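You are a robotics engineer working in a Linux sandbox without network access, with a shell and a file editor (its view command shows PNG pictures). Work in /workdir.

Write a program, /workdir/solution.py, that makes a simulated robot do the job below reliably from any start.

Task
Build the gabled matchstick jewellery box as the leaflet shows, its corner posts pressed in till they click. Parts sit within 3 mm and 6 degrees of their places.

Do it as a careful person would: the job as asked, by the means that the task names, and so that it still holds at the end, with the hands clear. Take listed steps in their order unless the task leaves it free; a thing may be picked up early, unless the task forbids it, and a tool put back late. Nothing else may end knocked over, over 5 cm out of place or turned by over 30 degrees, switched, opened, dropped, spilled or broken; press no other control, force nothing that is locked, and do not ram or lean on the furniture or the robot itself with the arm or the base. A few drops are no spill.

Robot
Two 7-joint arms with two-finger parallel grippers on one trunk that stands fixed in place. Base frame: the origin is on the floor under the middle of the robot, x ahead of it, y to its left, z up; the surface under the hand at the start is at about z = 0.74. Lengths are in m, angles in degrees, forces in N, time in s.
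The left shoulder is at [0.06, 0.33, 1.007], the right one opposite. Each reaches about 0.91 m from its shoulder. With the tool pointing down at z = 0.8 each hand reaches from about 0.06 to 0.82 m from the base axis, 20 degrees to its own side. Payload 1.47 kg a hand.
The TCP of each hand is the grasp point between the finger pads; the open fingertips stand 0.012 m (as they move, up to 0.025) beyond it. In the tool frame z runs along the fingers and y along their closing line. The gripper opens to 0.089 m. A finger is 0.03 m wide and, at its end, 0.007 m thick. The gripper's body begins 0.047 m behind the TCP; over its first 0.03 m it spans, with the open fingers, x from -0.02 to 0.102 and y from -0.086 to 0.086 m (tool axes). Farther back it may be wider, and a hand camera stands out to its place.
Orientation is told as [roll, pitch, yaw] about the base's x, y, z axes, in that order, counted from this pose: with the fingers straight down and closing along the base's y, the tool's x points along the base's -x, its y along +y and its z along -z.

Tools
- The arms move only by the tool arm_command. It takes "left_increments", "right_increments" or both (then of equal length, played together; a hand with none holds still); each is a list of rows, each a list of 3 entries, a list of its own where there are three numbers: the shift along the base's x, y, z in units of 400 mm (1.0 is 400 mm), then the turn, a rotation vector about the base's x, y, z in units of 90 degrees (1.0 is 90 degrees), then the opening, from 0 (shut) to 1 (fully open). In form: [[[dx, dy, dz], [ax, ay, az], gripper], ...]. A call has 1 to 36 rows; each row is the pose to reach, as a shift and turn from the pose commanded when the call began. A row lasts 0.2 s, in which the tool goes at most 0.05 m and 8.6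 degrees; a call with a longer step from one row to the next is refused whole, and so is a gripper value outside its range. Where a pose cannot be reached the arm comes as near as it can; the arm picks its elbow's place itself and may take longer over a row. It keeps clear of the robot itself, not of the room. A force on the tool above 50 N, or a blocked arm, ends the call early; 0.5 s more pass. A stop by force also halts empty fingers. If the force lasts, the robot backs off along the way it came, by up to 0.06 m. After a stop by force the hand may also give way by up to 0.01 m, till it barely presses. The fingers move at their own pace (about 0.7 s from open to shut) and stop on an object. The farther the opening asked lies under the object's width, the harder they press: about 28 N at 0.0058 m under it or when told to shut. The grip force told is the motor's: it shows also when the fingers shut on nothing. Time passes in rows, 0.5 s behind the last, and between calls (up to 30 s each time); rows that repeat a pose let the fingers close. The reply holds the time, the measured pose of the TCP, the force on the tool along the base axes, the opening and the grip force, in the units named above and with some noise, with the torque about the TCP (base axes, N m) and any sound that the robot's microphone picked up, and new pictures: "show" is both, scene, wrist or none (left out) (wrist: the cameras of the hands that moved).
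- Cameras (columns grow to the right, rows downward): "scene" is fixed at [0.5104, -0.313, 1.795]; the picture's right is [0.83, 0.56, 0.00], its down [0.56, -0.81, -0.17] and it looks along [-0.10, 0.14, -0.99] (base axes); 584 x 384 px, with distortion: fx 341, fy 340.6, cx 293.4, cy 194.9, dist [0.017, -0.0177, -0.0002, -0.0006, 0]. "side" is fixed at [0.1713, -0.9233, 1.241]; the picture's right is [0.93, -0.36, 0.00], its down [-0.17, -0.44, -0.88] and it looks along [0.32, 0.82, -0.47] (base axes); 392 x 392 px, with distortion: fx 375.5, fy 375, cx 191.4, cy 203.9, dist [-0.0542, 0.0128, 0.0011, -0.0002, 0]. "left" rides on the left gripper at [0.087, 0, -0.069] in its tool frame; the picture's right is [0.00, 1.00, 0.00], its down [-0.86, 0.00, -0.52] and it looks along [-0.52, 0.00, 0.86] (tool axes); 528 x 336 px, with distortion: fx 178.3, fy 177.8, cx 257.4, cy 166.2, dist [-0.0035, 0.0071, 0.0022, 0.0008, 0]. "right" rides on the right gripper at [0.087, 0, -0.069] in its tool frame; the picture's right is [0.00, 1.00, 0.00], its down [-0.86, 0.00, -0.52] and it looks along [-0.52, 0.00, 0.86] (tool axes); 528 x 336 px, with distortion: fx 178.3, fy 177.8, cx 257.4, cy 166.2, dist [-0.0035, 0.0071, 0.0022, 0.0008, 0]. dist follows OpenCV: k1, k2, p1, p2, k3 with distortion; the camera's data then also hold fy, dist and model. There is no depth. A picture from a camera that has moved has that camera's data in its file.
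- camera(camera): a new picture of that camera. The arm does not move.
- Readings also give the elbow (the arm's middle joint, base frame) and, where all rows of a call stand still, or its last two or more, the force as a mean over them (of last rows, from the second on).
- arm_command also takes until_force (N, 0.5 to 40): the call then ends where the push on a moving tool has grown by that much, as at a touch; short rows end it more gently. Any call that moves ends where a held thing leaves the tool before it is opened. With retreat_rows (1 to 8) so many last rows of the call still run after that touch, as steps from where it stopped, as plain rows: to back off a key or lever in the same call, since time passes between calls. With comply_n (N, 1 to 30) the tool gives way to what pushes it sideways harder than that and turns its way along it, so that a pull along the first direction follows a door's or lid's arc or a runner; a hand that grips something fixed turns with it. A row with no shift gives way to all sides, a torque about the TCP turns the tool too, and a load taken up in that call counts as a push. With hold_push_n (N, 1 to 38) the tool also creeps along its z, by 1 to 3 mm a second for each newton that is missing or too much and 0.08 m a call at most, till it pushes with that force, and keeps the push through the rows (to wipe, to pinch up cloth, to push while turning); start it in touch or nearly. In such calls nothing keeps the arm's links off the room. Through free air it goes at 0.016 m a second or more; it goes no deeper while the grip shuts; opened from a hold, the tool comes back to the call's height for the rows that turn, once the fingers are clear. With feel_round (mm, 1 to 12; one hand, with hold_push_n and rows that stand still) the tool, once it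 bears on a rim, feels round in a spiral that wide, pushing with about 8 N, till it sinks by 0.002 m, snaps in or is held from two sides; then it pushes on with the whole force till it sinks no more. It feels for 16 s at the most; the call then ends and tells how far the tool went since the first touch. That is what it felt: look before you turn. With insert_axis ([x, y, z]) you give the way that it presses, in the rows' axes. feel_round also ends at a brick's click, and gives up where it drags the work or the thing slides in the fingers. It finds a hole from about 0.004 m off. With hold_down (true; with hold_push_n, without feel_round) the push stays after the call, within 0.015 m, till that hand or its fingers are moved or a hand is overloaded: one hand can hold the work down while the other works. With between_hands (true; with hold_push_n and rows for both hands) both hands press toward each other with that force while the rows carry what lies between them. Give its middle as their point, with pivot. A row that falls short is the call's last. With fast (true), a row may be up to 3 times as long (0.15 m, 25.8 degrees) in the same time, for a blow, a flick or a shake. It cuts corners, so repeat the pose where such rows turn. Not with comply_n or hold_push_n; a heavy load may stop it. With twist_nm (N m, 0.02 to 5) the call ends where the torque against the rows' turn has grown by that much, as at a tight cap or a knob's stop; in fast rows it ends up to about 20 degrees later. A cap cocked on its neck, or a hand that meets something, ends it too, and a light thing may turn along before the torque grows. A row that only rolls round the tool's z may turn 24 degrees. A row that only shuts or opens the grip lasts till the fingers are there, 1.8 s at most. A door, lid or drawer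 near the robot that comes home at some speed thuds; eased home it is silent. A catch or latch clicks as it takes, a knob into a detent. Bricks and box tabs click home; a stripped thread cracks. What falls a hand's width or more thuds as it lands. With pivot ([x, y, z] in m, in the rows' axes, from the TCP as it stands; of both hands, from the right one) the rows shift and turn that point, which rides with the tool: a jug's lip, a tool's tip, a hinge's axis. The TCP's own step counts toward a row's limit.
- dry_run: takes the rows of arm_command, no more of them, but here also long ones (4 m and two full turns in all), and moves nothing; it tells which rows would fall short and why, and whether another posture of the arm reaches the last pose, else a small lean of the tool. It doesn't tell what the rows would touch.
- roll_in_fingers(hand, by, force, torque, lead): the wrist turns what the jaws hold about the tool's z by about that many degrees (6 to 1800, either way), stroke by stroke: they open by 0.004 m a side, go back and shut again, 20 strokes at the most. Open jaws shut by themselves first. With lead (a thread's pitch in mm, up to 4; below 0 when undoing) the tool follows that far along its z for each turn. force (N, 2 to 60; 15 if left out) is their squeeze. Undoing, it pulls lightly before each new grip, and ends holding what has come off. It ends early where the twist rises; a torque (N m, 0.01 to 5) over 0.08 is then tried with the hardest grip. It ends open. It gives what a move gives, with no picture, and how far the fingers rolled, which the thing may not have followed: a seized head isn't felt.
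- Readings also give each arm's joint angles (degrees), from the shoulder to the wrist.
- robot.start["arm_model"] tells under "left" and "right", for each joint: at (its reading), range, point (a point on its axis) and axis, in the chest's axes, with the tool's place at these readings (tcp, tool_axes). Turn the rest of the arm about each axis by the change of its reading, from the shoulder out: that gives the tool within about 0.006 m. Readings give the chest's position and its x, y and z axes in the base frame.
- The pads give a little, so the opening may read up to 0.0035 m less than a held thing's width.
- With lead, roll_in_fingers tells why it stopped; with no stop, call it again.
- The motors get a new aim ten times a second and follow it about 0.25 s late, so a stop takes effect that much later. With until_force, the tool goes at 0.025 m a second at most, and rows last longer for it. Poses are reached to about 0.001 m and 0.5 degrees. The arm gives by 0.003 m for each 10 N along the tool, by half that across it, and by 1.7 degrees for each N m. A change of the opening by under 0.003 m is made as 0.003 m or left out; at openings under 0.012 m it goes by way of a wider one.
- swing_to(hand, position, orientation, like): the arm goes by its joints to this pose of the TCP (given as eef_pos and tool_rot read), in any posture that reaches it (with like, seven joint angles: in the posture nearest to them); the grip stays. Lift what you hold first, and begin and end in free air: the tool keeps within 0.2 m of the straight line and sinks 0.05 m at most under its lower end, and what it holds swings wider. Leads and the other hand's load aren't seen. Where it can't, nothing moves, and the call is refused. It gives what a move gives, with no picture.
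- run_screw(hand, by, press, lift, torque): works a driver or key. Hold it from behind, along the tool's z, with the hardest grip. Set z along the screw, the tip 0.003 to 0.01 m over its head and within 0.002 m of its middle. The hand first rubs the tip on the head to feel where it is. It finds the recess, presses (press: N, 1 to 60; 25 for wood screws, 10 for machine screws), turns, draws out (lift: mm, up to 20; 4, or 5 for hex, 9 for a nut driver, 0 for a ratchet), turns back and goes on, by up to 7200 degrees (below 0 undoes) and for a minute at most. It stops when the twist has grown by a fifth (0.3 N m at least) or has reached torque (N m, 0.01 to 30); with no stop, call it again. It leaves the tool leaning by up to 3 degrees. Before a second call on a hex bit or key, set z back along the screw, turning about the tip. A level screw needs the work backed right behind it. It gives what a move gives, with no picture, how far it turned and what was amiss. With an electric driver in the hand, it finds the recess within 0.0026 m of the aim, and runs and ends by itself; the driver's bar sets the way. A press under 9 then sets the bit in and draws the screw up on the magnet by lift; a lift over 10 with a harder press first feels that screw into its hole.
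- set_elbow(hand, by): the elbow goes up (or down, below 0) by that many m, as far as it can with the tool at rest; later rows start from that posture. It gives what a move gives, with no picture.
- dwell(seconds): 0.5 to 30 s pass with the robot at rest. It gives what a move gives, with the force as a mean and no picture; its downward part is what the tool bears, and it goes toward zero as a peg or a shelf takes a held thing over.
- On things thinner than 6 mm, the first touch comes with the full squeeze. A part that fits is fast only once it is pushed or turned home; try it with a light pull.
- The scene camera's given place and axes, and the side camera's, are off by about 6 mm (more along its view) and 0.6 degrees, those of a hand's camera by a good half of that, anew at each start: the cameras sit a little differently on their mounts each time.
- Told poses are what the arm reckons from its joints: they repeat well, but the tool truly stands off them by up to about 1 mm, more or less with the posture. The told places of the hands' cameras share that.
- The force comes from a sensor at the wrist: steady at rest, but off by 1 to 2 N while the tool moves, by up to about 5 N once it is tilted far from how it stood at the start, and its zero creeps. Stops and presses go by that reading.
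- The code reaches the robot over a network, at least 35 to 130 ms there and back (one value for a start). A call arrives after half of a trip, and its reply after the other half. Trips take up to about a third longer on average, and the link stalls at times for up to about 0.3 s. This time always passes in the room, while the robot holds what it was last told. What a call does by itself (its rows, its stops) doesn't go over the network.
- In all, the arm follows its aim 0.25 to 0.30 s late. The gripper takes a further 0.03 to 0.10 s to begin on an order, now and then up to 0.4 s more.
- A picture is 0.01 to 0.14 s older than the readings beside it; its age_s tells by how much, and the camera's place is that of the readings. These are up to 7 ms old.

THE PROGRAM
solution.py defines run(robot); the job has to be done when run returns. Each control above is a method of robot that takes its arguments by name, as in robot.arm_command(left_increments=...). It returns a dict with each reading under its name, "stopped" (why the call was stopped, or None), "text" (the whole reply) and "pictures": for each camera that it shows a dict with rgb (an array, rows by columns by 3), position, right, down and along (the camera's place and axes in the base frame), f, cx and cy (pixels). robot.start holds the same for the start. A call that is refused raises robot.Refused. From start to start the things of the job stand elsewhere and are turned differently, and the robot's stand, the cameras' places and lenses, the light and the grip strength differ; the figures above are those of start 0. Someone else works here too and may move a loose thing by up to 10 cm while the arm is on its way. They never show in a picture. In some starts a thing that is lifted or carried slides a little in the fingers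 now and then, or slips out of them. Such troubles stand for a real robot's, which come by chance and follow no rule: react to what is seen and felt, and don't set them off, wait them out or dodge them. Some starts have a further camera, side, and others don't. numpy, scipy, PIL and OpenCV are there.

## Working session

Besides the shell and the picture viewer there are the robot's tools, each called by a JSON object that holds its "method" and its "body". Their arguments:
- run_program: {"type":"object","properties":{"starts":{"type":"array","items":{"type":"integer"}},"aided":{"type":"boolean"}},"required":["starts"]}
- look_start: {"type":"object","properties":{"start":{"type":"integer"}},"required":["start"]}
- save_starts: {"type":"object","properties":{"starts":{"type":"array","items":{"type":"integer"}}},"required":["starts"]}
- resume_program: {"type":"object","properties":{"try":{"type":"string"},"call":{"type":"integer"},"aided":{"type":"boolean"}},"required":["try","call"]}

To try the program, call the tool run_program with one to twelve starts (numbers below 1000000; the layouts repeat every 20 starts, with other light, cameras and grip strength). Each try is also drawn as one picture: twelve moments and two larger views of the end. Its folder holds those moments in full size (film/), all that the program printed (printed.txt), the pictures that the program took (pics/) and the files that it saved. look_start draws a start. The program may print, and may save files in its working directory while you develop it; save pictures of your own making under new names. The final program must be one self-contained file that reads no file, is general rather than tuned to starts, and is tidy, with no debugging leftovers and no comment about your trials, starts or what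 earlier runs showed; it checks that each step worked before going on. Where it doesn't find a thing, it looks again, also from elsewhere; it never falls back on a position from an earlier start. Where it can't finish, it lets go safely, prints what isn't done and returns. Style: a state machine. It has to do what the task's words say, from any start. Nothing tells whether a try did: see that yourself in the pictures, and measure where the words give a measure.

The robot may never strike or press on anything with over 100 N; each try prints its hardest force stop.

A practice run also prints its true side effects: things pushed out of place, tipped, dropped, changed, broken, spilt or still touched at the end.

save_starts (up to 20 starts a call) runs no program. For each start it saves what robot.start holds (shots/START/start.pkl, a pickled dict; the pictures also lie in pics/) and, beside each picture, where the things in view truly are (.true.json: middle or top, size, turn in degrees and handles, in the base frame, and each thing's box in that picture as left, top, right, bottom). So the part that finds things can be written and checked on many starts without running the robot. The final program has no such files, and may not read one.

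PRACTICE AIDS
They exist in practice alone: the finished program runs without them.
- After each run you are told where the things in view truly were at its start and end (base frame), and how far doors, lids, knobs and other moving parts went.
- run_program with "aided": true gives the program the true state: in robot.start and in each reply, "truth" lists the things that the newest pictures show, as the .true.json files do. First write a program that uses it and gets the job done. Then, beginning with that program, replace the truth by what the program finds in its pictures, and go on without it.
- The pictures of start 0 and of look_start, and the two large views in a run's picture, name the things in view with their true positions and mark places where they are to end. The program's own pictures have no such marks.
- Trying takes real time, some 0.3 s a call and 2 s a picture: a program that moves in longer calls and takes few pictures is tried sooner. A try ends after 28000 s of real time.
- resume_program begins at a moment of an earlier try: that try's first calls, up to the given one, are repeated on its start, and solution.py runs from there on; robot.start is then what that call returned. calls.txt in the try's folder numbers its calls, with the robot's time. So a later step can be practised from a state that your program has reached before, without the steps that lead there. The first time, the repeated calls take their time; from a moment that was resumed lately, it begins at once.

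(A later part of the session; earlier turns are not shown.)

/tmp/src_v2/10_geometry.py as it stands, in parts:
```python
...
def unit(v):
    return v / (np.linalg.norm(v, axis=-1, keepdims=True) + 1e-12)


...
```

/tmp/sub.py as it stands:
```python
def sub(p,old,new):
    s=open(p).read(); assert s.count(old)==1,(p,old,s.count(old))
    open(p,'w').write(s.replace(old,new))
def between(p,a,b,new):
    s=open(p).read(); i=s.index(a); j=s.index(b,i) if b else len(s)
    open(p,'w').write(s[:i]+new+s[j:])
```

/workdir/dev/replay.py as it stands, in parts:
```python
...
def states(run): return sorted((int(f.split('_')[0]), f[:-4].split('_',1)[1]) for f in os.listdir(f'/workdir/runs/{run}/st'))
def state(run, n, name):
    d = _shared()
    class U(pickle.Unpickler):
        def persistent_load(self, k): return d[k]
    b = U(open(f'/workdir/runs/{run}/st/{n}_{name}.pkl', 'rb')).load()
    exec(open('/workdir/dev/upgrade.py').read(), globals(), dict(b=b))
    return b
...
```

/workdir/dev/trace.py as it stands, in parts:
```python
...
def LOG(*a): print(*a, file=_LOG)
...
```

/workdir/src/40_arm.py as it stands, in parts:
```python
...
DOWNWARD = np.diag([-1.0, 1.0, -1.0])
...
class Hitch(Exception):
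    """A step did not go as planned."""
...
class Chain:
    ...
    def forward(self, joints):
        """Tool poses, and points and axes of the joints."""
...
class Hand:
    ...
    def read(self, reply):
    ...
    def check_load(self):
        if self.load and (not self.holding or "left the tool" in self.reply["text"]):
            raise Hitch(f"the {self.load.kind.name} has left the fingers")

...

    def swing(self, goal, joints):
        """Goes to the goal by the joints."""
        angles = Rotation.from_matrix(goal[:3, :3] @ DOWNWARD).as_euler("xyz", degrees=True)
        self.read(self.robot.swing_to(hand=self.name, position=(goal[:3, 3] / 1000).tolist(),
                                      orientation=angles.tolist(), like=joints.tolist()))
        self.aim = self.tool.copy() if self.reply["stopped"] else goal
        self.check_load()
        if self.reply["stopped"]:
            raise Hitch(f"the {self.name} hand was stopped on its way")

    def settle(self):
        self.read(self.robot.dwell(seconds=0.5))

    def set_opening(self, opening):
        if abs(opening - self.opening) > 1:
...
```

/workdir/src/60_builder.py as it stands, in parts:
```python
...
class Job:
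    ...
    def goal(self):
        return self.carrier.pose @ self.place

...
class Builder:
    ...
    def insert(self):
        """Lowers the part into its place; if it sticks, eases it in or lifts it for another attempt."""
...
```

```bash
cd /workdir && cat dev/trace.py dev/drops.py dev/dry.py dev/replay.py dev/core.py build.sh rs.sh /tmp/sub.py; ls runs
```

```text
# ---- development only ----
import time, pickle, os, sys
np.set_printoptions(precision=2, suppress=True, linewidth=200)
_T0 = time.time(); _N = [0]; _LOG = open('log.txt', 'w', buffering=1); _CALLS = [0]
def LOG(*a): print(*a, file=_LOG)
def _extra(text):
    return [l for l in text.split('\n') if not any(k in l for k in ('_eef_pos', '_tool_rot', '_contact_force', '_moment', '_width', '_grasp_force', '_joint angles', '_elbow', 'chest ', 'clock:', 'joints allow', 'mean force'))]
def _overlay(view, matches, part, scale=3):
    im = cv2.resize(view.rgb.astype(np.uint8)[:, :, ::-1], None, fx=scale, fy=scale, interpolation=cv2.INTER_CUBIC)
    for m in matches:
        if m['view'] is not view: continue
        r, _, P = misfit(m); pl = view.project(P)[0]
        a = (view.pixels(pl) + 0.5) * scale - 0.5
        for p, w, rr in zip(a, m['weight'], r):
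            col = (255, 0, 255) if w < 0.3 else ((255, 255, 0) if m['body'] is not part else (0, 255, 0)) if abs(rr) < 0.9 else (0, 255, 255)
            cv2.circle(im, tuple(np.round(p * 16).astype(int)), 16, col, -1, cv2.LINE_AA, 4)
    c = view.pixels(view.project(part.middle)[0]) * scale
    x0 = int(np.clip(c[0] - 300, 0, im.shape[1] - 600)); y0 = int(np.clip(c[1] - 250, 0, im.shape[0] - 500))
    return im[y0:y0 + 500, x0:x0 + 600]
def _save(tag, views, matches, part):
    _N[0] += 1
    name = '%03d_%s.jpg' % (_N[0], tag); cv2.imwrite(name, np.hstack([_overlay(v, matches, part) for v in views])); return name
_TRUTH = {}
_NAMES = {'cushion': 'ring cushion', 'dish': 'earring dish', 'lid': 'lid board', 'gable': 'gable end', 'post': 'corner post'}
def _true(part):
    ts = [t for t in _TRUTH.get('last', []) if t['name'] == _NAMES.get(part.kind.name, part.kind.name)]
    if not ts: return ''
    t = min(ts, key=lambda t: np.linalg.norm(np.array(t['centre']) * 1000 - part.middle))
    if np.linalg.norm(np.array(t['centre']) * 1000 - part.middle) > 40: return ''
    return 'true-seen %s tilt %s' % ((np.array(t['centre']) * 1000 - part.middle).round(1), t['tilt'])
def TRACE(tag, *a):
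    B = _TRUTH['builder']
    if isinstance(tag, Kind):
        if a[1] > 0.4 and 'VERBOSE' in globals(): LOG('      find', tag.name, 'merit %.2f share %.2f gain %.2f' % a[:3], a[3].middle.round(1), 'up', a[3].pose[2, :3])
    elif tag in ('pick', 'verify'):
        views, part, share, ref, col = a
        ms = [m for m in (match_edges(v, part, B.world.scene + v.hands, 2, 3) for v in views) if m]
        LOG('   ', tag, part.kind.name, 'share %.2f col %.2f' % (share, col), 'off', part.middle - carry(ref, part.kind.middle), turn_of(part.pose[:3, :3] @ ref[:3, :3].T), 'shift', B.job.hand.seen[:3, 3] - B.job.hand.tool[:3, 3], _true(part), _save(tag, views, ms, part))
    elif tag == 'measure':
        views, part, ms, slide = a; job = B.job
        LOG('    measure', 'share %.2f n %d' % support(ms, part), 'slide', slide.step.round(1), 'off', part.middle - carry(job.goal, part.kind.middle), turn_of(part.pose[:3, :3] @ job.goal[:3, :3].T), _true(part), _save(tag, views, ms, part))
    elif tag == 'insert':
        h = a[0]
        LOG('    insert h %.2f' % a[1], 'F', h.force, 'M', (h.wrench - h.zero)[3:], 'lat', ((h.seen @ h.in_hand)[:3, 3] - B.job.goal[:3, 3])[:2])
    elif tag == 'closed':
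        LOG('    closed w %.1f' % a[0].width, 'F', a[0].force, 'before', step_of(a[1]), 'after', step_of(a[2]))
    else:
        LOG('   ', tag, *a)
class _Spy:
    def __init__(self, robot): self._r = robot; self.start = robot.start; self.Refused = robot.Refused
    def __getattr__(self, name):
        f = getattr(self._r, name)
        def call(**k):
            try: r = f(**k)
            except self._r.Refused as e:
                LOG('      REFUSED', name, str(e)[:200]); raise
            _CALLS[0] += 1
            if r.get('truth'): _TRUTH['last'] = r['truth']
            ex = _extra(r['text']) if name != 'camera' else ''
            if ex or r['stopped']: LOG('      #%d' % _CALLS[0], name, (r['stopped'] or '')[:70], str([e for e in ex if e != r['stopped']])[:200])
            return r
        return call
def _shared():
    d = {k: v for k, v in globals().items() if isinstance(v, Shape)}
    d.update({'rack_' + k: v.rack for k, v in list(d.items()) if isinstance(v, Kind) and v.rack})
    d.update({'seat%d_%d' % (i, j): s for i, st in enumerate(LEAFLET) for j, s in enumerate(st)})
    d.update({'class_' + k: v for k, v in globals().items() if isinstance(v, type) and v.__module__ == Builder.__module__})
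    d['robot'] = _TRUTH['robot']
    return d
def _dump(b, name):
    ids = {id(v): k for k, v in _shared().items()}
    class P(pickle.Pickler):
        def persistent_id(self, o): return ids.get(id(o))
    for h in b.world.hands: h.reply = {k: h.reply[k] for k in ('text', 'stopped')}
    os.makedirs('st', exist_ok=True)
    with open('st/%d_%s.pkl' % (_CALLS[0], name), 'wb') as f: P(f).dump(b)
def _load(path):
    d = _shared()
    class U(pickle.Unpickler):
        def persistent_load(self, k): return d[k]
    return U(open(path, 'rb')).load()
def _wrap(name):
    f = getattr(Builder, name)
    def g(self):
        j = self.job
        info = ''
        if name == 'approach':
            ln = lambda t: np.degrees(np.arccos(np.clip(-t[2, 2], -1, 1)))
            info = '%s %s cost %.1f lean %.0f/%.0f w %.0f open %.0f/%.0f at %s to %s' % (j.part.kind.name, j.hand.name, j.plan.cost, ln(j.plan.pick @ j.plan.grip), ln(j.plan.put @ j.plan.grip), j.plan.width, j.plan.pick_opening, j.plan.put_opening, j.part.middle.round(0), j.goal[:3, 3].round(0))
        if name == 'align': info = 'watchers %d' % len(j.watchers)
        if name == 'approach' and len(j.plans) > 1: info += ' RELAY'
        if name == 'approach' and j.seat is None: info += ' STOP'
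        LOG('#%d %.0fs' % (_CALLS[0], time.time() - _T0), name, info)
        _dump(self, name)
        try: return f(self)
        except Hitch as e:
            LOG('    HITCH', e); raise
    g.__name__ = name
    setattr(Builder, name, g)
for _n in 'survey shove check inspect choose approach grasp hand_over abandon carry align enter insert press release verify finish recover give_up'.split():
    if hasattr(Builder, _n): _wrap(_n)
def run(robot):
    _TRUTH['robot'] = _Spy(robot)
    if 'RESUME' in globals():
        b = _load(RESUME); exec(open('/workdir/dev/upgrade.py').read(), globals(), dict(b=b)); n, state = os.path.basename(RESUME)[:-4].split('_', 1)
        _CALLS[0] = int(n); real = getattr(b, state)
        def first():
            del b.survey
            return real
        b.survey = first
    else:
        b = Builder(_TRUTH['robot'])
    _TRUTH['builder'] = b
    if 'SETUP' in globals(): SETUP(b)
    b.run()
    LOG('END #%d %.0fs' % (_CALLS[0], time.time() - _T0), 'left', [s.kind.name for st in b.steps for s in st])
    print('END #%d %.0fs' % (_CALLS[0], time.time() - _T0), 'hitches', b.hitches, 'left', len([s for st in b.steps for s in st]))
# dev only: lets parts fall early in the carry, to exercise the recovery
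import zlib, resource
DROP_RATE = 0.35
MOST_HITCHES, MOST_SURVEYS = 60, 14
_RNG = np.random.default_rng(zlib.crc32(os.getcwd().encode()))
_ARM = {}
_carry0, _glide0, _swing0 = Builder.carry, Hand.glide, Hand.swing
def _let_fall(hand, toward):
    _ARM.clear()
    step = toward[:3, 3] - hand.aim[:3, 3]
    step = step * min(1, 25 / max(np.linalg.norm(step), 1))
    LOG('    INJECT drop of', hand.load.kind.name, 'at', carry(hand.seen @ hand.in_hand, hand.load.kind.middle).round(0), 'moving', step.round(0))
    load, hand.load = hand.load, None
    _glide0(hand, pose(step) @ hand.aim, opening=min(hand.load_width + 14, 89), stride=13, rest=1)
    _glide0(hand, opening=0, rest=1)
    hand.load = load
    hand.check_load()
    LOG('    (still held)')
def _glide(self, *goals, **k):
    if _ARM.get('hand') is self and self.load and goals:
        far = gap(self.aim, goals[-1])[0]
        if far > _ARM['left']:
            _glide0(self, pose((goals[-1][:3, 3] - self.aim[:3, 3]) * _ARM['left'] / far) @ self.aim)
            _let_fall(self, goals[-1])
        elif _ARM: _ARM['left'] -= far
    return _glide0(self, *goals, **k)
def _swing(self, goal, joints):
    if _ARM.get('hand') is self and self.load:
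        far = gap(self.aim, goal)[0]
        if far > _ARM['left']:
            q = self.joints + (joints - self.joints) * _ARM['left'] / far
            nxt = self.chain.forward(q + (joints - self.joints) * 0.1)[0][0]
            _swing0(self, self.chain.forward(q)[0][0], q)
            _let_fall(self, nxt)
        elif _ARM: _ARM['left'] -= far
    return _swing0(self, goal, joints)
def _carry(self):
    j = self.job
    if not hasattr(j, 'diced'):
        j.diced = True
        n = _TRUTH.setdefault('drops', {}).get(j.part.kind, 0)
        if _RNG.random() < DROP_RATE / (1 + n):
            _TRUTH['drops'][j.part.kind] = n + 1
            _ARM.update(hand=j.hand, left=_RNG.exponential(90) + 3)
    try: return _carry0(self)
    finally:
        _ARM.clear(); LOG('      rss', resource.getrusage(resource.RUSAGE_SELF).ru_maxrss // 1024) if j.part.kind in (LID, FINIAL) else None
_carry.__name__ = 'carry'
Builder.carry, Hand.glide, Hand.swing = _carry, _glide, _swing
# an ideal robot for replaying the moves of a state offline
exec(open('/workdir/dev/replay.py').read())
MOVES=[]
def _glide(self,*goals,opening=None,**k):
    if opening is not None: self.opening=self.width=float(opening) if not self.load else self.width
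    for g in goals:
        q=self.chain.solve(g,self.joints)[0][0]; MOVES.append((self,'glide',self.joints,q,self.outline())); self.joints=q; self.tool=self.aim=g
    return True
def _swing(self,g,q):
    MOVES.append((self,'swing',self.joints,q,self.outline())); self.joints=q; self.tool=self.aim=g
Hand.glide,Hand.swing,Hand.settle=_glide,_swing,lambda s:None
def report(w,bodies=None):
    rel=Relief(bodies) if bodies else w.relief(spaces=())
    for h,kind,a,b,out in MOVES:
        path=np.linspace(a,b,60); tools=h.chain.forward(path)[0]
        c=rel.under(tools,out,3); ca=rel.under_arm(h.chain,path)
        print(h.name,kind,tools[0,:3,3].round(0),'->',tools[-1,:3,3].round(0),'dq',(b-a).round(0),'clear %.0f at %d; arm %.0f at %d'%(c.min(),c.argmin(),ca.min(),ca.argmin()))
    MOVES.clear()
# offline access to the states and pictures of a dev run
exec(open('/workdir/dev/core.py').read())
import os
class FakeRobot:
    class Refused(Exception): pass
def _shared():
    d = {k: v for k, v in globals().items() if isinstance(v, Shape)}
    d.update({'rack_' + k: v.rack for k, v in list(d.items()) if isinstance(v, Kind) and v.rack})
    d.update({'seat%d_%d' % (i, j): s for i, st in enumerate(LEAFLET) for j, s in enumerate(st)})
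    d.update({'class_' + k: v for k, v in globals().items() if isinstance(v, type)})
    d['robot'] = FakeRobot()
    return d
def states(run): return sorted((int(f.split('_')[0]), f[:-4].split('_',1)[1]) for f in os.listdir(f'/workdir/runs/{run}/st'))
def state(run, n, name):
    d = _shared()
    class U(pickle.Unpickler):
        def persistent_load(self, k): return d[k]
    b = U(open(f'/workdir/runs/{run}/st/{n}_{name}.pkl', 'rb')).load()
    exec(open('/workdir/dev/upgrade.py').read(), globals(), dict(b=b))
    return b
def shots(run):
    fs=[f for f in sorted(glob.glob(f'/workdir/runs/{run}/pics/*.png'),key=lambda f:int(os.path.basename(f).split('_')[0])) if '/000_' not in f]
    cam=[int(l.split()[0]) for l in open(f'/workdir/runs/{run}/calls.txt') if l.split()[-1]=='camera']
    return dict(zip(cam[-len(fs):],fs))
def views_at(b, files):
    w=b.world; vs=[]
    for f in files:
        h=[h for h in w.hands if h.name in f][0]
        v=View(loadpic(f),h.mount); h.tool=v.told@inverse(h.camera); vs.append((h,v))
    for h,v in vs:
        v.hands=[Body(gripper(g.width).from_camera if g is h else gripper(g.width),g.tool) for g in w.hands]
    return [h for h,v in vs],[v for h,v in vs]
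import glob,json,sys,pickle,time
def TRACE(*a): pass
for _f in sorted(glob.glob('/workdir/src/*.py')):
    exec(compile(open(_f).read(),_f,'exec'))
np.set_printoptions(precision=2,suppress=True,linewidth=170)
def loadpic(path):
    c=json.load(open(path.replace('.png','.json')))
    c['rgb']=cv2.imread(path)[:,:,::-1].copy()
    return c
def overlay(view,matches,scale=3,crop=None,found=True):
    im=cv2.resize(view.rgb.astype(np.uint8)[:,:,::-1],None,fx=scale,fy=scale,interpolation=cv2.INTER_CUBIC)
    for m in matches:
        if m['view'] is not view: continue
        r,_,P=misfit(m);pl=view.project(P)[0]
        a=(view.pixels(pl)+0.5)*scale-0.5;b=(view.pixels(pl-r[:,None]*m['normal'])+0.5)*scale-0.5
        for p,q,w,rr in zip(a,b,m['weight'],r):
            col=(255,0,255) if w<0.3 else (255,255,0) if abs(rr)<0.9 else (0,255,255)
            cv2.circle(im,tuple(np.round(p*16).astype(int)),16,col,-1,cv2.LINE_AA,4)
            if w>=0.3 and found: cv2.line(im,tuple(np.round(p*16).astype(int)),tuple(np.round(q*16).astype(int)),col,1,cv2.LINE_AA,4)
    if crop: im=im[int(crop[1]*scale):int(crop[3]*scale),int(crop[0]*scale):int(crop[2]*scale)]
    return im
def render(view,bodies,step=1):
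    H,W=view.rgb.shape[:2]
    u,v=np.meshgrid(np.arange(0,W,step),np.arange(0,H,step))
    K=np.array([[view.scale[0],0,view.centre[0]],[0,view.scale[1],view.centre[1]],[0,0,1]])
    pl=cv2.undistortPoints(np.c_[u.ravel(),v.ravel()].astype(float)[:,None],K,view.dist).reshape(u.shape+(2,))*view.f
    return draw(view,pl,bodies)[0].astype(np.uint8)[:,:,::-1]
def tile(ims,cols,out='/workdir/v/a.png'):
    H=max(i.shape[0] for i in ims);W=max(i.shape[1] for i in ims)
    ims=[cv2.copyMakeBorder(np.ascontiguousarray(i),0,H-i.shape[0],0,W-i.shape[1],0) for i in ims]
    while len(ims)%cols: ims.append(np.zeros_like(ims[0]))
    cv2.imwrite(out,np.vstack([np.hstack(ims[r:r+cols]) for r in range(0,len(ims),cols)]))
def unproj(view,uv):
    K=np.array([[view.scale[0],0,view.centre[0]],[0,view.scale[1],view.centre[1]],[0,0,1]])
    return cv2.undistortPoints(np.array(uv,float).reshape(-1,1,2),K,view.dist).reshape(-1,2)*view.f
def onplane(view,uv,axis,val):
    d=view.rays(unproj(view,uv));return view.eye+d*((val-view.eye[axis])/d[:,axis])[:,None]
def tri(obs):
    A=np.zeros((3,3));b=np.zeros(3)
    for v,uv in obs:
        d=unit(v.rays(unproj(v,uv))[0]);M=np.eye(3)-np.outer(d,d);A+=M;b+=M@v.eye
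    return np.linalg.solve(A,b)
def ortho(view,frame,xr,yr,res):
    xs=np.arange(xr[0],xr[1],res);ys=np.arange(yr[1],yr[0],-res)
    X,Y=np.meshgrid(xs,ys);P=carry(frame,np.stack([X,Y,0*X],-1))
    im=np.clip(view.colours(view.project(P)[0]),0,255).astype(np.uint8)[:,:,::-1].copy()
    st=5 if res<0.12 else 10 if res<0.3 else 20
    for x in np.arange(np.ceil(xr[0]/st)*st,xr[1],st):
        c=int(round((x-xr[0])/res));cv2.line(im,(c,0),(c,8),(255,255,0));cv2.putText(im,'%d'%x,(c-8,20),0,0.35,(255,255,0),1)
        for y in np.arange(np.ceil(yr[0]/st)*st,yr[1],st): cv2.circle(im,(c,int(round((yr[1]-y)/res))),1,(255,255,0),-1)
    for y in np.arange(np.ceil(yr[0]/st)*st,yr[1],st):
        r=int(round((yr[1]-y)/res));cv2.line(im,(0,r),(8,r),(255,255,0));cv2.putText(im,'%d'%y,(10,r+4),0,0.35,(255,255,0),1)
    return im
#!/bin/bash
# usage: build.sh [extra dev files]
cd /workdir; cat src/*.py "$@" > solution.py; python -m py_compile solution.py && wc -l solution.py
#!/bin/bash
# usage: rs.sh RUN CALL_state [extra dev files]   builds a dev solution that resumes from a saved state
cd /workdir; echo "RESUME='/workdir/runs/$1/st/$2.pkl'" > dev/_resume.py; ls runs/$1/st/$2.pkl; shift 2; ./build.sh dev/trace.py dev/_resume.py "$@"
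def sub(p,old,new):
    s=open(p).read(); assert s.count(old)==1,(p,old,s.count(old))
    open(p,'w').write(s.replace(old,new))
def between(p,a,b,new):
    s=open(p).read(); i=s.index(a); j=s.index(b,i) if b else len(s)
    open(p,'w').write(s[:i]+new+s[j:])
002_start19
003_start0
004_start0
005_start0
006_start0
007_start0
008_start0
009_start0
010_start0
011_start0
012_start0
012_start2
013_start0
013_start2
014_start1
014_start11
014_start12
014_start13
014_start15
014_start16
014_start17
014_start19
014_start2
014_start4
014_start6
014_start8
015_start7
016_start7
017_start7
018_start0
018_start5
018_start7
018_start9
019_start0
019_start5
019_start7
019_start9
020_start1
020_start13
020_start15
020_start2
021_start11
021_start19
021_start3
021_start4
021_start6
022_start11
023_start11
```

```bash
cd /workdir && cat dev/exp10.py dev/plan2.py dev/show.py dev/brief.sh dev/upgrade.py; cat runs/023*/printed.txt | head -60
```

```text
CASES={'021_start11': [('right', 'glide', [-19.36, -1.47, -3.3, 146.48, -17.42, 31.78, 78.15]), ('right', 'swing', [21.0, 17.14, 0.15, 91.44, -6.58, 63.5, 38.58]), ('right', 'glide', [20.97, 18.23, 0.07, 95.83, -6.9, 58.03, 39.2]), ('left', 'swing', [-1.17, 1.12, 0.25, 128.99, -0.34, 7.32, -3.03]), ('left', 'swing', [39.23, 33.49, 0.21, 129.2, -0.72, -67.84, 0.1]), ('left', 'glide', [39.26, 42.34, 0.2, 125.99, -0.7, -73.48, 0.01])], '021_start3': [('right', 'glide', [11.54, -0.15, -4.7, 144.37, -9.78, 34.9, -91.88]), ('right', 'swing', [19.52, 15.08, -2.33, 106.75, -1.84, 61.25, -24.7]), ('right', 'swing', [27.49, 30.31, 0.04, 69.14, 6.09, 87.59, 42.48]), ('right', 'glide', [27.58, 30.25, 0.02, 75.09, 6.17, 81.72, 41.92]), ('left', 'swing', [-6.29, -3.25, 0.73, 139.18, -5.0, 1.4, -2.89]), ('left', 'swing', [29.14, 24.85, 0.96, 149.48, -10.07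, -79.56, 0.61]), ('left', 'glide', [29.39, 36.17, 1.05, 145.74, -9.67, -86.99, -0.92])]}
np.set_printoptions(precision=0, suppress=True, linewidth=200)
def run(robot):
    w=World(robot); L,R=w.hands
    def go(h,q):
        q=np.array(q,float); g=h.chain.forward(q)[0][0]
        try: h.swing(g,q)
        except robot.Refused as e: return 'refused'
        return 'dev %.0f'%np.abs(h.joints-q).max()
    PL=[-41.16,-31.19,0,128.73,0,82.47,-6.19]
    go(R,[41,-31,0,128,0,82,6]); L.set_opening(0)
    for name,moves in CASES.items():
        mid,end=[np.array(q) for h,k,q in moves if h=='left' and k=='swing']
        print(name,mid,end)
        go(L,PL); print('as planned',go(L,mid),L.joints,go(L,end),'again',go(L,end),L.joints)
        go(L,PL); print('direct',go(L,end),L.joints)
        go(L,PL); print('six steps',[go(L,q) for q in list(np.linspace(PL,mid,4)[1:])+list(np.linspace(mid,end,7)[1:])],L.joints)
        for k,d in ((6,30),(5,15),(1,8),(1,-10),(0,-30),(3,-15),(4,20)):
            e=end.copy(); e[k]+=d
            go(L,PL); go(L,mid); print('joint',k+1,d,go(L,e),L.joints, L.tool[:3,3])
# planner on synthetic drops: usage plan2.py RUN kind rest yaw dx dy
exec(open('/workdir/dev/replay.py').read())
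KINDS={k.name.replace(' ','_'):k for k,_ in KIT}
def lean(t): return np.degrees(np.arccos(-t[2,2].clip(-1,1)))
def advance_to(b,kind):
    w=b.world
    for step in b.steps:
        if any(s.kind is kind for s in step): return
        for s in list(step):
            p=[p for p in w.loose if p.kind is s.kind][0]; w.loose.remove(p); p.pose=b.frame_of(s); w.built.append(p); step.remove(s)
run=sys.argv[1]
for name in sys.argv[2:]:
    kind=KINDS[name]
    for ri in range(1,len(kind.rests)):
        for yaw in (20,130):
            n=[s for s in states(run) if s[1]=='choose'][0][0]
            b=state(run,n,'choose'); w=b.world; advance_to(b,kind)
            part=[p for p in w.loose if p.kind is kind][0]
            places=[f for f in free_places(kind,w.relief(part)) if abs(f[2,:3]@kind.rests[ri][2]-1)<1e-3]
            if not places: print(name,ri,'no place'); continue
            f=places[0]; m=carry(f,kind.middle); part.pose=pose(m)@placed(yaw=yaw)@pose(-m)@f
            t=time.time(); seat=[s for st in b.steps for s in st if s.kind is kind][0]
            job=b.job_for([(part,seat)],direct) or b.detour([(part,seat)])
            print(name,ri,yaw,m.round(),'%.0fs'%(time.time()-t),'NONE' if job is None else ('STOP ' if job.seat is None else '')+' | '.join('%s w%.0f c%.1f lean %.0f/%.0f'%(p.hand.name,p.width,p.cost,lean(p.pick@p.grip),lean(p.put@p.grip)) for p in job.plans),flush=True)
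# show.py RUN CALL [CALL...]: the pictures taken up to these calls, with the believed loose parts drawn in
exec(open('/workdir/dev/replay.py').read())
run=sys.argv[1]; sh=shots(run); ims=[]
for a in sys.argv[2:]:
    k=max(k for k in sh if k<=int(a)); print(k,sh[k])
    ims.append(cv2.resize(cv2.imread(sh[k]),None,fx=float(os.environ.get('S',1.5)),fy=float(os.environ.get('S',1.5)),interpolation=cv2.INTER_CUBIC))
tile(ims,2)
#!/bin/bash
# brief.sh RUN [from call] [to call]
awk -v a=${2:-0} -v b=${3:-99999} '/^#/{n=substr($1,2)+0} n>=a && n<=b' /workdir/runs/$1/log.txt | grep -v "^#.* \(grasp\|carry\|release\|verify\|insert\|align.*\) *$" | cut -c1-${W:-200}
# brings pickled states of older runs up to date
for _h in b.world.hands:
    if not hasattr(_h, 'firm'): _h.firm = _h.doubt is not None and bool(_h.doubt[0] < 1)
for _p in b.world.built + b.world.loose + ([b.job.part] if b.job else []):
    if not hasattr(_p, 'seat'):
        _p.seat = None
        if _p in b.world.built[1:]:
            _ss = [(astray(_p, b.frame_of(_s))[0], _i, _s) for _i, _s in enumerate(sum(LEAFLET, [])) if _s.kind is _p.kind] if False else []
            for _s in sum(LEAFLET, []):
                if _s.kind is _p.kind and astray(_p, b.frame_of(_s))[0] < 6: _p.seat = _s
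for _k, _v in dict(hints=[], stuck=None, checked=False).items():
    if not hasattr(b, _k): setattr(b, _k, _v)
021_start11 [ -1.   1.   0. 129.  -0.   7.  -3.] [ 39.  33.   0. 129.  -1. -68.   0.]
as planned dev 5 [ -6.   1.   5. 129.   0.   8.  -4.] dev 69 again dev 1 [ 38.  33.   1. 129.  -1. -68.  -0.]
direct dev 69 [-13.  63.  70. 129.   2. -68. -58.]
six steps ['dev 1', 'dev 1', 'dev 7', 'dev 3', 'dev 2', 'dev 4', 'dev 1', 'dev 1', 'dev 1'] [ 38.  33.   1. 129.  -0. -68.  -1.]
joint 7 30 dev 75 [ 94.  70. -75. 129.  -4. -70.  96.] [547. -74. 974.]
joint 6 15 dev 1 [ 38.  33.   2. 129.  -0. -53.  -1.] [551. -78. 906.]
joint 2 8 dev 1 [ 38.  42.   1. 129.  -0. -68.  -1.] [540. -68. 886.]
joint 2 -10 dev 176 [ -58.  -70.   85.  128.  175.   48. -106.] [ 544.  -72. 1085.]
joint 1 -30 dev 83 [-48.  83.  84. 129.   3. -69. -82.] [684. 223. 974.]
joint 4 -15 dev 176 [-31.  51.  82. 116. 175.  47. 133.] [ 587. -106. 1094.]
joint 5 20 dev 92 [ 99.  85. -85. 134.  -3. -56.  92.] [593.   2. 969.]
021_start3 [ -6.  -3.   1. 139.  -5.   1.  -3.] [ 29.  25.   1. 149. -10. -80.   1.]
as planned dev 3 [ -9.  -3.   4. 139.  -6.   2.  -2.] dev 76 again dev 1 [ 28.  25.   2. 150. -10. -79.   0.]
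direct dev 76 [ 93.  64. -75. 147.  -7. -87.  60.]
six steps ['dev 1', 'dev 0', 'dev 6', 'dev 8', 'dev 0', 'dev 3', 'dev 1', 'dev 0', 'dev 1'] [ 28.  25.   2. 150. -10. -80.   0.]
joint 7 30 dev 73 [ 92.  60. -72. 147.  -7. -87.  86.] [496.  25. 973.]
joint 6 15 dev 1 [ 28.  25.   2. 149. -10. -64.   0.] [502.  22. 906.]
joint 2 8 dev 1 [ 28.  33.   2. 150. -10. -79.   0.] [488.  30. 899.]
joint 2 -10 dev 182 [ -40.  -47.   73.  150.  172.   57. -132.] [ 495.   27. 1065.]
joint 1 -30 dev 75 [ 63.  62. -74. 147.  -7. -87.  58.] [590. 285. 973.]
joint 4 -15 dev 184 [ -56.  -28.   85.  139.  174.   61. -150.] [ 549.   -3. 1076.]
joint 5 20 dev 83 [ 98.  78. -82. 152.  -0. -72.  78.] [541. 103. 972.]
```

```bash
cd /workdir && cat > /tmp/sag.py <<'E'
exec(open('/workdir/dev/replay.py').read())
b=state('021_start11',*states('021_start11')[3]); L=b.world.hands[0]
def m(a,e):
    P=L.chain.forward(np.linspace(a,e,41))[0][:,:3,3]
    d=unit(P[-1]-P[0]); off=(P-P[0])-np.outer((P-P[0])@d,d)
    return 'sag %.0f stray %.0f'%(min(P[0,2],P[-1,2])-P[:,2].min(),np.linalg.norm(off,axis=1).max())
PL=np.array([-41.16,-31.19,0,128.73,0,82.47,-6.19])
for mid,end in ((np.array([-1.17, 1.12, 0.25, 128.99, -0.34, 7.32, -3.03]),np.array([39.23, 33.49, 0.21, 129.2, -0.72, -67.84, 0.1])),(np.array([-6.29, -3.25, 0.73, 139.18, -5.0, 1.4, -2.89]),np.array([29.14, 24.85, 0.96, 149.48, -10.07, -79.56, 0.61]))):
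    print('PL-mid',m(PL,mid),'mid-end',m(mid,end),'direct',m(PL,end))
    for k,d in ((6,30),(5,15),(1,8),(1,-10),(0,-30),(3,-15),(4,20)):
        e=end.copy(); e[k]+=d; print(k+1,d,m(mid,e))
E
python /tmp/sag.py; head -30 runs/021_start11/calls.txt; grep -c swing runs/020_start15/calls.txt
```

```text
PL-mid sag 0 stray 70 mid-end sag 0 stray 72 direct sag 0 stray 253
7 30 sag 0 stray 72
6 15 sag 0 stray 62
2 8 sag 0 stray 74
2 -10 sag 0 stray 72
1 -30 sag 0 stray 34
4 -15 sag 0 stray 82
5 20 sag 0 stray 59
PL-mid sag 0 stray 68 mid-end sag 7 stray 66 direct sag 7 stray 236
7 30 sag 7 stray 66
6 15 sag 0 stray 56
2 8 sag 0 stray 67
2 -10 sag 0 stray 68
1 -30 sag 7 stray 36
4 -15 sag 0 stray 74
5 20 sag 6 stray 54
1 2.2 s swing_to
2 4.3 s swing_to
3 6.7 s swing_to
4 8.9 s swing_to
5 8.9 s camera
6 10.6 s swing_to
7 12.1 s swing_to
8 13.7 s arm_command
9 14.7 s dwell
10 14.8 s camera
11 17.0 s swing_to
12 19.2 s swing_to
13 20.2 s dwell
14 20.3 s camera
15 21.9 s swing_to
16 23.7 s swing_to
17 24.7 s dwell
18 24.8 s camera
19 26.5 s swing_to
20 27.6 s dwell
21 27.6 s camera
22 29.6 s swing_to
23 31.4 s swing_to
24 32.5 s dwell
25 32.5 s camera
26 34.5 s swing_to
27 35.5 s dwell
28 35.7 s camera
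29 37.6 s swing_to
30 39.6 s swing_to
191
```

```bash
cd /workdir && grep -n "INJECT\|HITCH\|END" runs/021_start6/log.txt | cut -c1-200; grep -n "approach dish" runs/021_start6/log.txt | cut -c1-200
```

```text
28:    INJECT drop of post at [323. 191. 833.] moving [ 0. -0. 25.]
29:    HITCH the post has left the fingers
37:    INJECT drop of post at [346. 174. 860.] moving [ 20. -15.  -1.]
38:    HITCH the post has left the fingers
46:    INJECT drop of post at [323. 243. 846.] moving [-0.  0. 25.]
47:    HITCH the post has left the fingers
97:    INJECT drop of post at [323. 296. 861.] moving [ 0. -0.  0.]
98:    HITCH the post has left the fingers
147:    INJECT drop of dish at [ 276. -304.  815.] moving [22. 10.  6.]
149:    HITCH the dish has left the fingers
176:    INJECT drop of cushion at [ 392. -200.  854.] moving [11.  8.  7.]
177:    HITCH the cushion has left the fingers
224:END #1185 2913s left ['dish', 'long wall', 'long wall', 'end wall', 'end wall', 'lid', 'gable', 'gable', 'roof panel', 'roof panel', 'ridge', 'finial', 'finial']
125:#366 861s approach dish left cost 4.5 lean 16/10 w 50 open 66/66 at [ 274. -309.  757.] to [ 519. -121.  757.]
127:#369 873s approach dish left cost 4.5 lean 16/10 w 50 open 66/66 at [ 274. -309.  757.] to [ 519. -121.  757.]
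129:#369 875s approach dish left cost 3.4 lean 26/0 w 34 open 50/50 at [ 274. -309.  757.] to [519. -27. 757.]
131:#370 881s approach dish left cost 3.7 lean 26/0 w 34 open 50/50 at [ 274. -309.  757.] to [519. -27. 757.]
133:#370 883s approach dish left cost 4.5 lean 16/10 w 50 open 66/66 at [ 274. -309.  757.] to [ 519. -121.  757.]
135:#371 889s approach dish left cost 4.5 lean 16/10 w 50 open 66/66 at [ 274. -309.  757.] to [ 519. -121.  757.]
137:#371 892s approach dish left cost 5.9 lean 6/20 w 50 open 66/66 at [ 274. -309.  757.] to [ 519. -121.  757.]
140:#372 899s approach dish left cost 5.9 lean 6/20 w 50 open 66/66 at [ 274. -309.  757.] to [ 519. -121.  757.]
143:#372 901s approach dish left cost 5.9 lean 6/20 w 50 open 66/66 at [ 274. -309.  757.] to [ 519. -121.  757.]
154:#455 1056s approach dish right cost 5.2 lean 0/0 w 34 open 50/50 at [ 304. -392.  762.] to [ 519. -121.  757.]
```

```bash
cd /workdir && cat > /tmp/sag.py <<'E'
exec(open('/workdir/dev/replay.py').read())
b=state('021_start11',*states('021_start11')[3]); L=b.world.hands[0]
def m(a,e):
    out=''
    T,J,_=L.chain.forward(np.linspace(a,e,41)); P=T[:,:3,3]
    out+=' z %.0f..%.0f..%.0f'%(P[0,2],P[20,2],P[-1,2])
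    out+=' time-stray %.0f'%np.linalg.norm(P-np.linspace(P[0],P[-1],41),axis=1).max()
    for nm,Q in (('flange',J[:,6]),('wrist',J[:,5]),('elbow',J[:,3])): out+=' %s %.0f/%.0f/%.0f'%(nm,Q[0,2],Q[:,2].min(),Q[-1,2])
    t=np.linspace(0,np.abs(e-a).max(),41)[:,None]
    P=L.chain.forward(a+np.sign(e-a)*np.minimum(t,np.abs(e-a)))[0][:,:3,3]
    out+=' unsync sag %.0f'%(min(P[0,2],P[-1,2])-P[:,2].min())
    return out
mid,end=np.array([-6,1,5,129,0,8,-4.]),np.array([39.23, 33.49, 0.21, 129.2, -0.72, -67.84, 0.1])
print('FAIL',m(mid,end)); print(' took',m(mid,np.array([-13,63,70,129,2,-68,-58.])))
for k,d,ok,took in ((6,30,0,[94,70,-75,129,-4,-70,96]),(5,15,1,0),(1,8,1,0),(1,-10,0,[-58,-70,85,128,175,48,-106]),(0,-30,0,[-48,83,84,129,3,-69,-82]),(3,-15,0,[-31,51,82,116,175,47,133]),(4,20,0,[99,85,-85,134,-3,-56,92])):
    e=end.copy(); e[k]+=d; print('ok  ' if ok else 'FAIL',m(mid,e))
    if took: print(' took',m(mid,np.array(took,float)))
E
python /tmp/sag.py; cat runs/022_start11/printed.txt | head -30
```

```text
FAIL  z 1006..988..974 time-stray 72 flange 1117/986/986 wrist 1138/919/919 elbow 1299/1222/1222 unsync sag 187
 took  z 1006..892..980 time-stray 137 flange 1117/962/991 wrist 1138/940/958 elbow 1299/1124/1124 unsync sag 127
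FAIL  z 1006..988..974 time-stray 72 flange 1117/986/986 wrist 1138/919/919 elbow 1299/1222/1222 unsync sag 187
 took  z 1006..854..972 time-stray 180 flange 1117/932/986 wrist 1138/922/965 elbow 1299/1094/1094 unsync sag 169
ok    z 1006..955..906 time-stray 62 flange 1117/957/957 wrist 1138/919/919 elbow 1299/1222/1222 unsync sag 117
ok    z 1006..943..886 time-stray 74 flange 1117/919/919 wrist 1138/866/866 elbow 1299/1192/1192 unsync sag 148
FAIL  z 1006..1044..1084 time-stray 73 flange 1117/1071/1071 wrist 1138/986/986 elbow 1299/1255/1255 unsync sag 152
 took  z 1006..1199..1085 time-stray 160 flange 1117/1074/1074 wrist 1138/1086/1086 elbow 1299/1112/1112 unsync sag 80
FAIL  z 1006..988..974 time-stray 36 flange 1117/986/986 wrist 1138/919/919 elbow 1299/1222/1222 unsync sag 187
 took  z 1006..839..977 time-stray 202 flange 1117/922/989 wrist 1138/922/986 elbow 1299/1037/1037 unsync sag 126
FAIL  z 1006..1057..1093 time-stray 83 flange 1117/1066/1066 wrist 1138/974/974 elbow 1299/1222/1222 unsync sag 101
 took  z 1006..864..1090 time-stray 214 flange 1117/942/1064 wrist 1138/1039/1098 elbow 1299/1186/1186 unsync sag 205
FAIL  z 1006..986..969 time-stray 61 flange 1117/984/984 wrist 1138/919/919 elbow 1299/1222/1222 unsync sag 185
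 took  z 1006..772..965 time-stray 248 flange 1117/874/981 wrist 1138/898/986 elbow 1299/1028/1028 unsync sag 189
021_start11 -200 ['dev 5', 'dev 69'] apart min 169 end 169 [-14.  63.  70. 129.   3. -68. -58.] []
021_start11 0 ['dev 5', 'dev 69'] apart min 2 end 3 [-13.  63.  70. 129.   3. -69. -58.] []
021_start11 -10 ['dev 4', 'dev 69'] apart min 8 end 8 [-13.  63.  69. 129.   2. -68. -58.] []
021_start11 -20 ['dev 4', 'dev 69'] apart min 15 end 15 [-13.  63.  70. 129.   3. -69. -58.] []
021_start11 -35 ['dev 5', 'dev 69'] apart min 24 end 24 [-14.  63.  70. 129.   2. -68. -58.] []
021_start3 -200 ['dev 3', 'dev 76'] apart min 175 end 175 [ 93.  64. -75. 147.  -6. -87.  60.] []
021_start3 0 ['dev 3', 'dev 76'] apart min 7 end 16 [ 93.  64. -75. 147.  -6. -87.  60.] []
021_start3 -10 ['dev 4', 'dev 76'] apart min 16 end 22 [ 93.  64. -75. 147.  -7. -87.  60.] []
021_start3 -20 ['dev 3', 'dev 76'] apart min 23 end 28 [ 93.  64. -75. 147.  -6. -87.  60.] []
021_start3 -35 ['dev 3', 'dev 76'] apart min 34 end 37 [ 93.  64. -75. 147.  -7. -87.  60.] []
```

```bash
cd /workdir && python - <<'E'
import sys; sys.path.insert(0,'/tmp')
from sub import *
between('src/40_arm.py','    def swing(self, goal, joints):','    def settle(self):','''    def swing(self, goal, joints):
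        """Goes to the goal by the joints, in short swings; on long ones the robot may pick another posture."""
        count = int(np.abs(joints - self.joints)[:6].max() // (14 if goal[2, 2] > -0.5 else 60)) + 1
        postures = np.linspace(self.joints, joints, count + 1)[1:]
        for tool, posture in zip([*self.chain.forward(postures)[0][:-1], goal], postures):
            angles = Rotation.from_matrix(tool[:3, :3] @ DOWNWARD).as_euler("xyz", degrees=True)
            self.read(self.robot.swing_to(hand=self.name, position=(tool[:3, 3] / 1000).tolist(),
                                          orientation=angles.tolist(), like=posture.tolist()))
            self.aim = self.tool.copy() if self.reply["stopped"] else tool
            self.check_load()
            if self.reply["stopped"]:
                raise Hitch(f"the {self.name} hand was stopped on its way")

''')
sub('dev/trace.py',"            if r.get('truth'):","""            if name == 'swing_to' and np.abs(np.array(r[k['hand'] + '_joint angles']) - k['like']).max() > 15: LOG('      #%d SWINGDEV' % _CALLS[0], k['hand'], np.round(k['like']), np.round(r[k['hand'] + '_joint angles']))
            if r.get('truth'):""")
E
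python dev/show.py 021_start19 589 585 580 ; dev/brief.sh 021_start19 520 700 | head -40
```

```text
586 /workdir/runs/021_start19/pics/636_left.png
583 /workdir/runs/021_start19/pics/633_left.png
571 /workdir/runs/021_start19/pics/621_left.png
#555 1202s choose 
#555 1202s inspect 
#566 1232s choose 
#566 1234s approach long wall left cost 6.2 lean 5/0 w 5 open 21/21 at [623. 293. 801.] to [577.  25. 767.]
    pick long wall share 0.83 col 0.96 off [0.34 0.32 0.14] [-0.96  0.89  0.22] shift [1.08 1.14 0.41] true-seen [  3.7   2.1 -13.6] tilt 6 034_pick.jpg
    HITCH the fingers did not close on the long wall
#574 1251s recover 
#577 1254s inspect 
#590 1285s choose 
#590 1294s shove 
    shove left long wall [653.98 286.61 790.95] [  0. 225.   0.] [ 0.  0. -1.]
      #597 arm_command stopped in row 7 (left hand): the force on the tool changed by as much []
#599 1323s inspect 
#614 1344s choose 
#614 1349s shove 
    shove left long wall [654.25 296.49 788.49] [  0. 210.   0.] [ 0.  0. -1.]
      #620 arm_command stopped in row 5 (left hand): the force on the tool changed by as much []
#622 1369s inspect 
#637 1389s choose 
#637 1393s shove 
    shove left long wall [654.52 296.52 789.25] [  0. 210.   0.] [ 0.  0. -1.]
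      #643 arm_command stopped in row 5 (left hand): the force on the tool changed by as much []
#645 1413s inspect 
#658 1433s choose 
#658 1437s shove 
    shove left long wall [654.25 296.41 788.82] [  0. 210.   0.] [ 0.  0. -1.]
      #664 arm_command stopped in row 5 (left hand): the force on the tool changed by as much []
#666 1456s inspect 
#680 1476s choose 
#680 1488s shove 
    shove left long wall [656.27 296.32 789.97] [  0. 210.   0.] [ 0.  0. -1.]
      #686 arm_command stopped in row 5 (left hand): the force on the tool changed by as much []
#688 1512s inspect 
```

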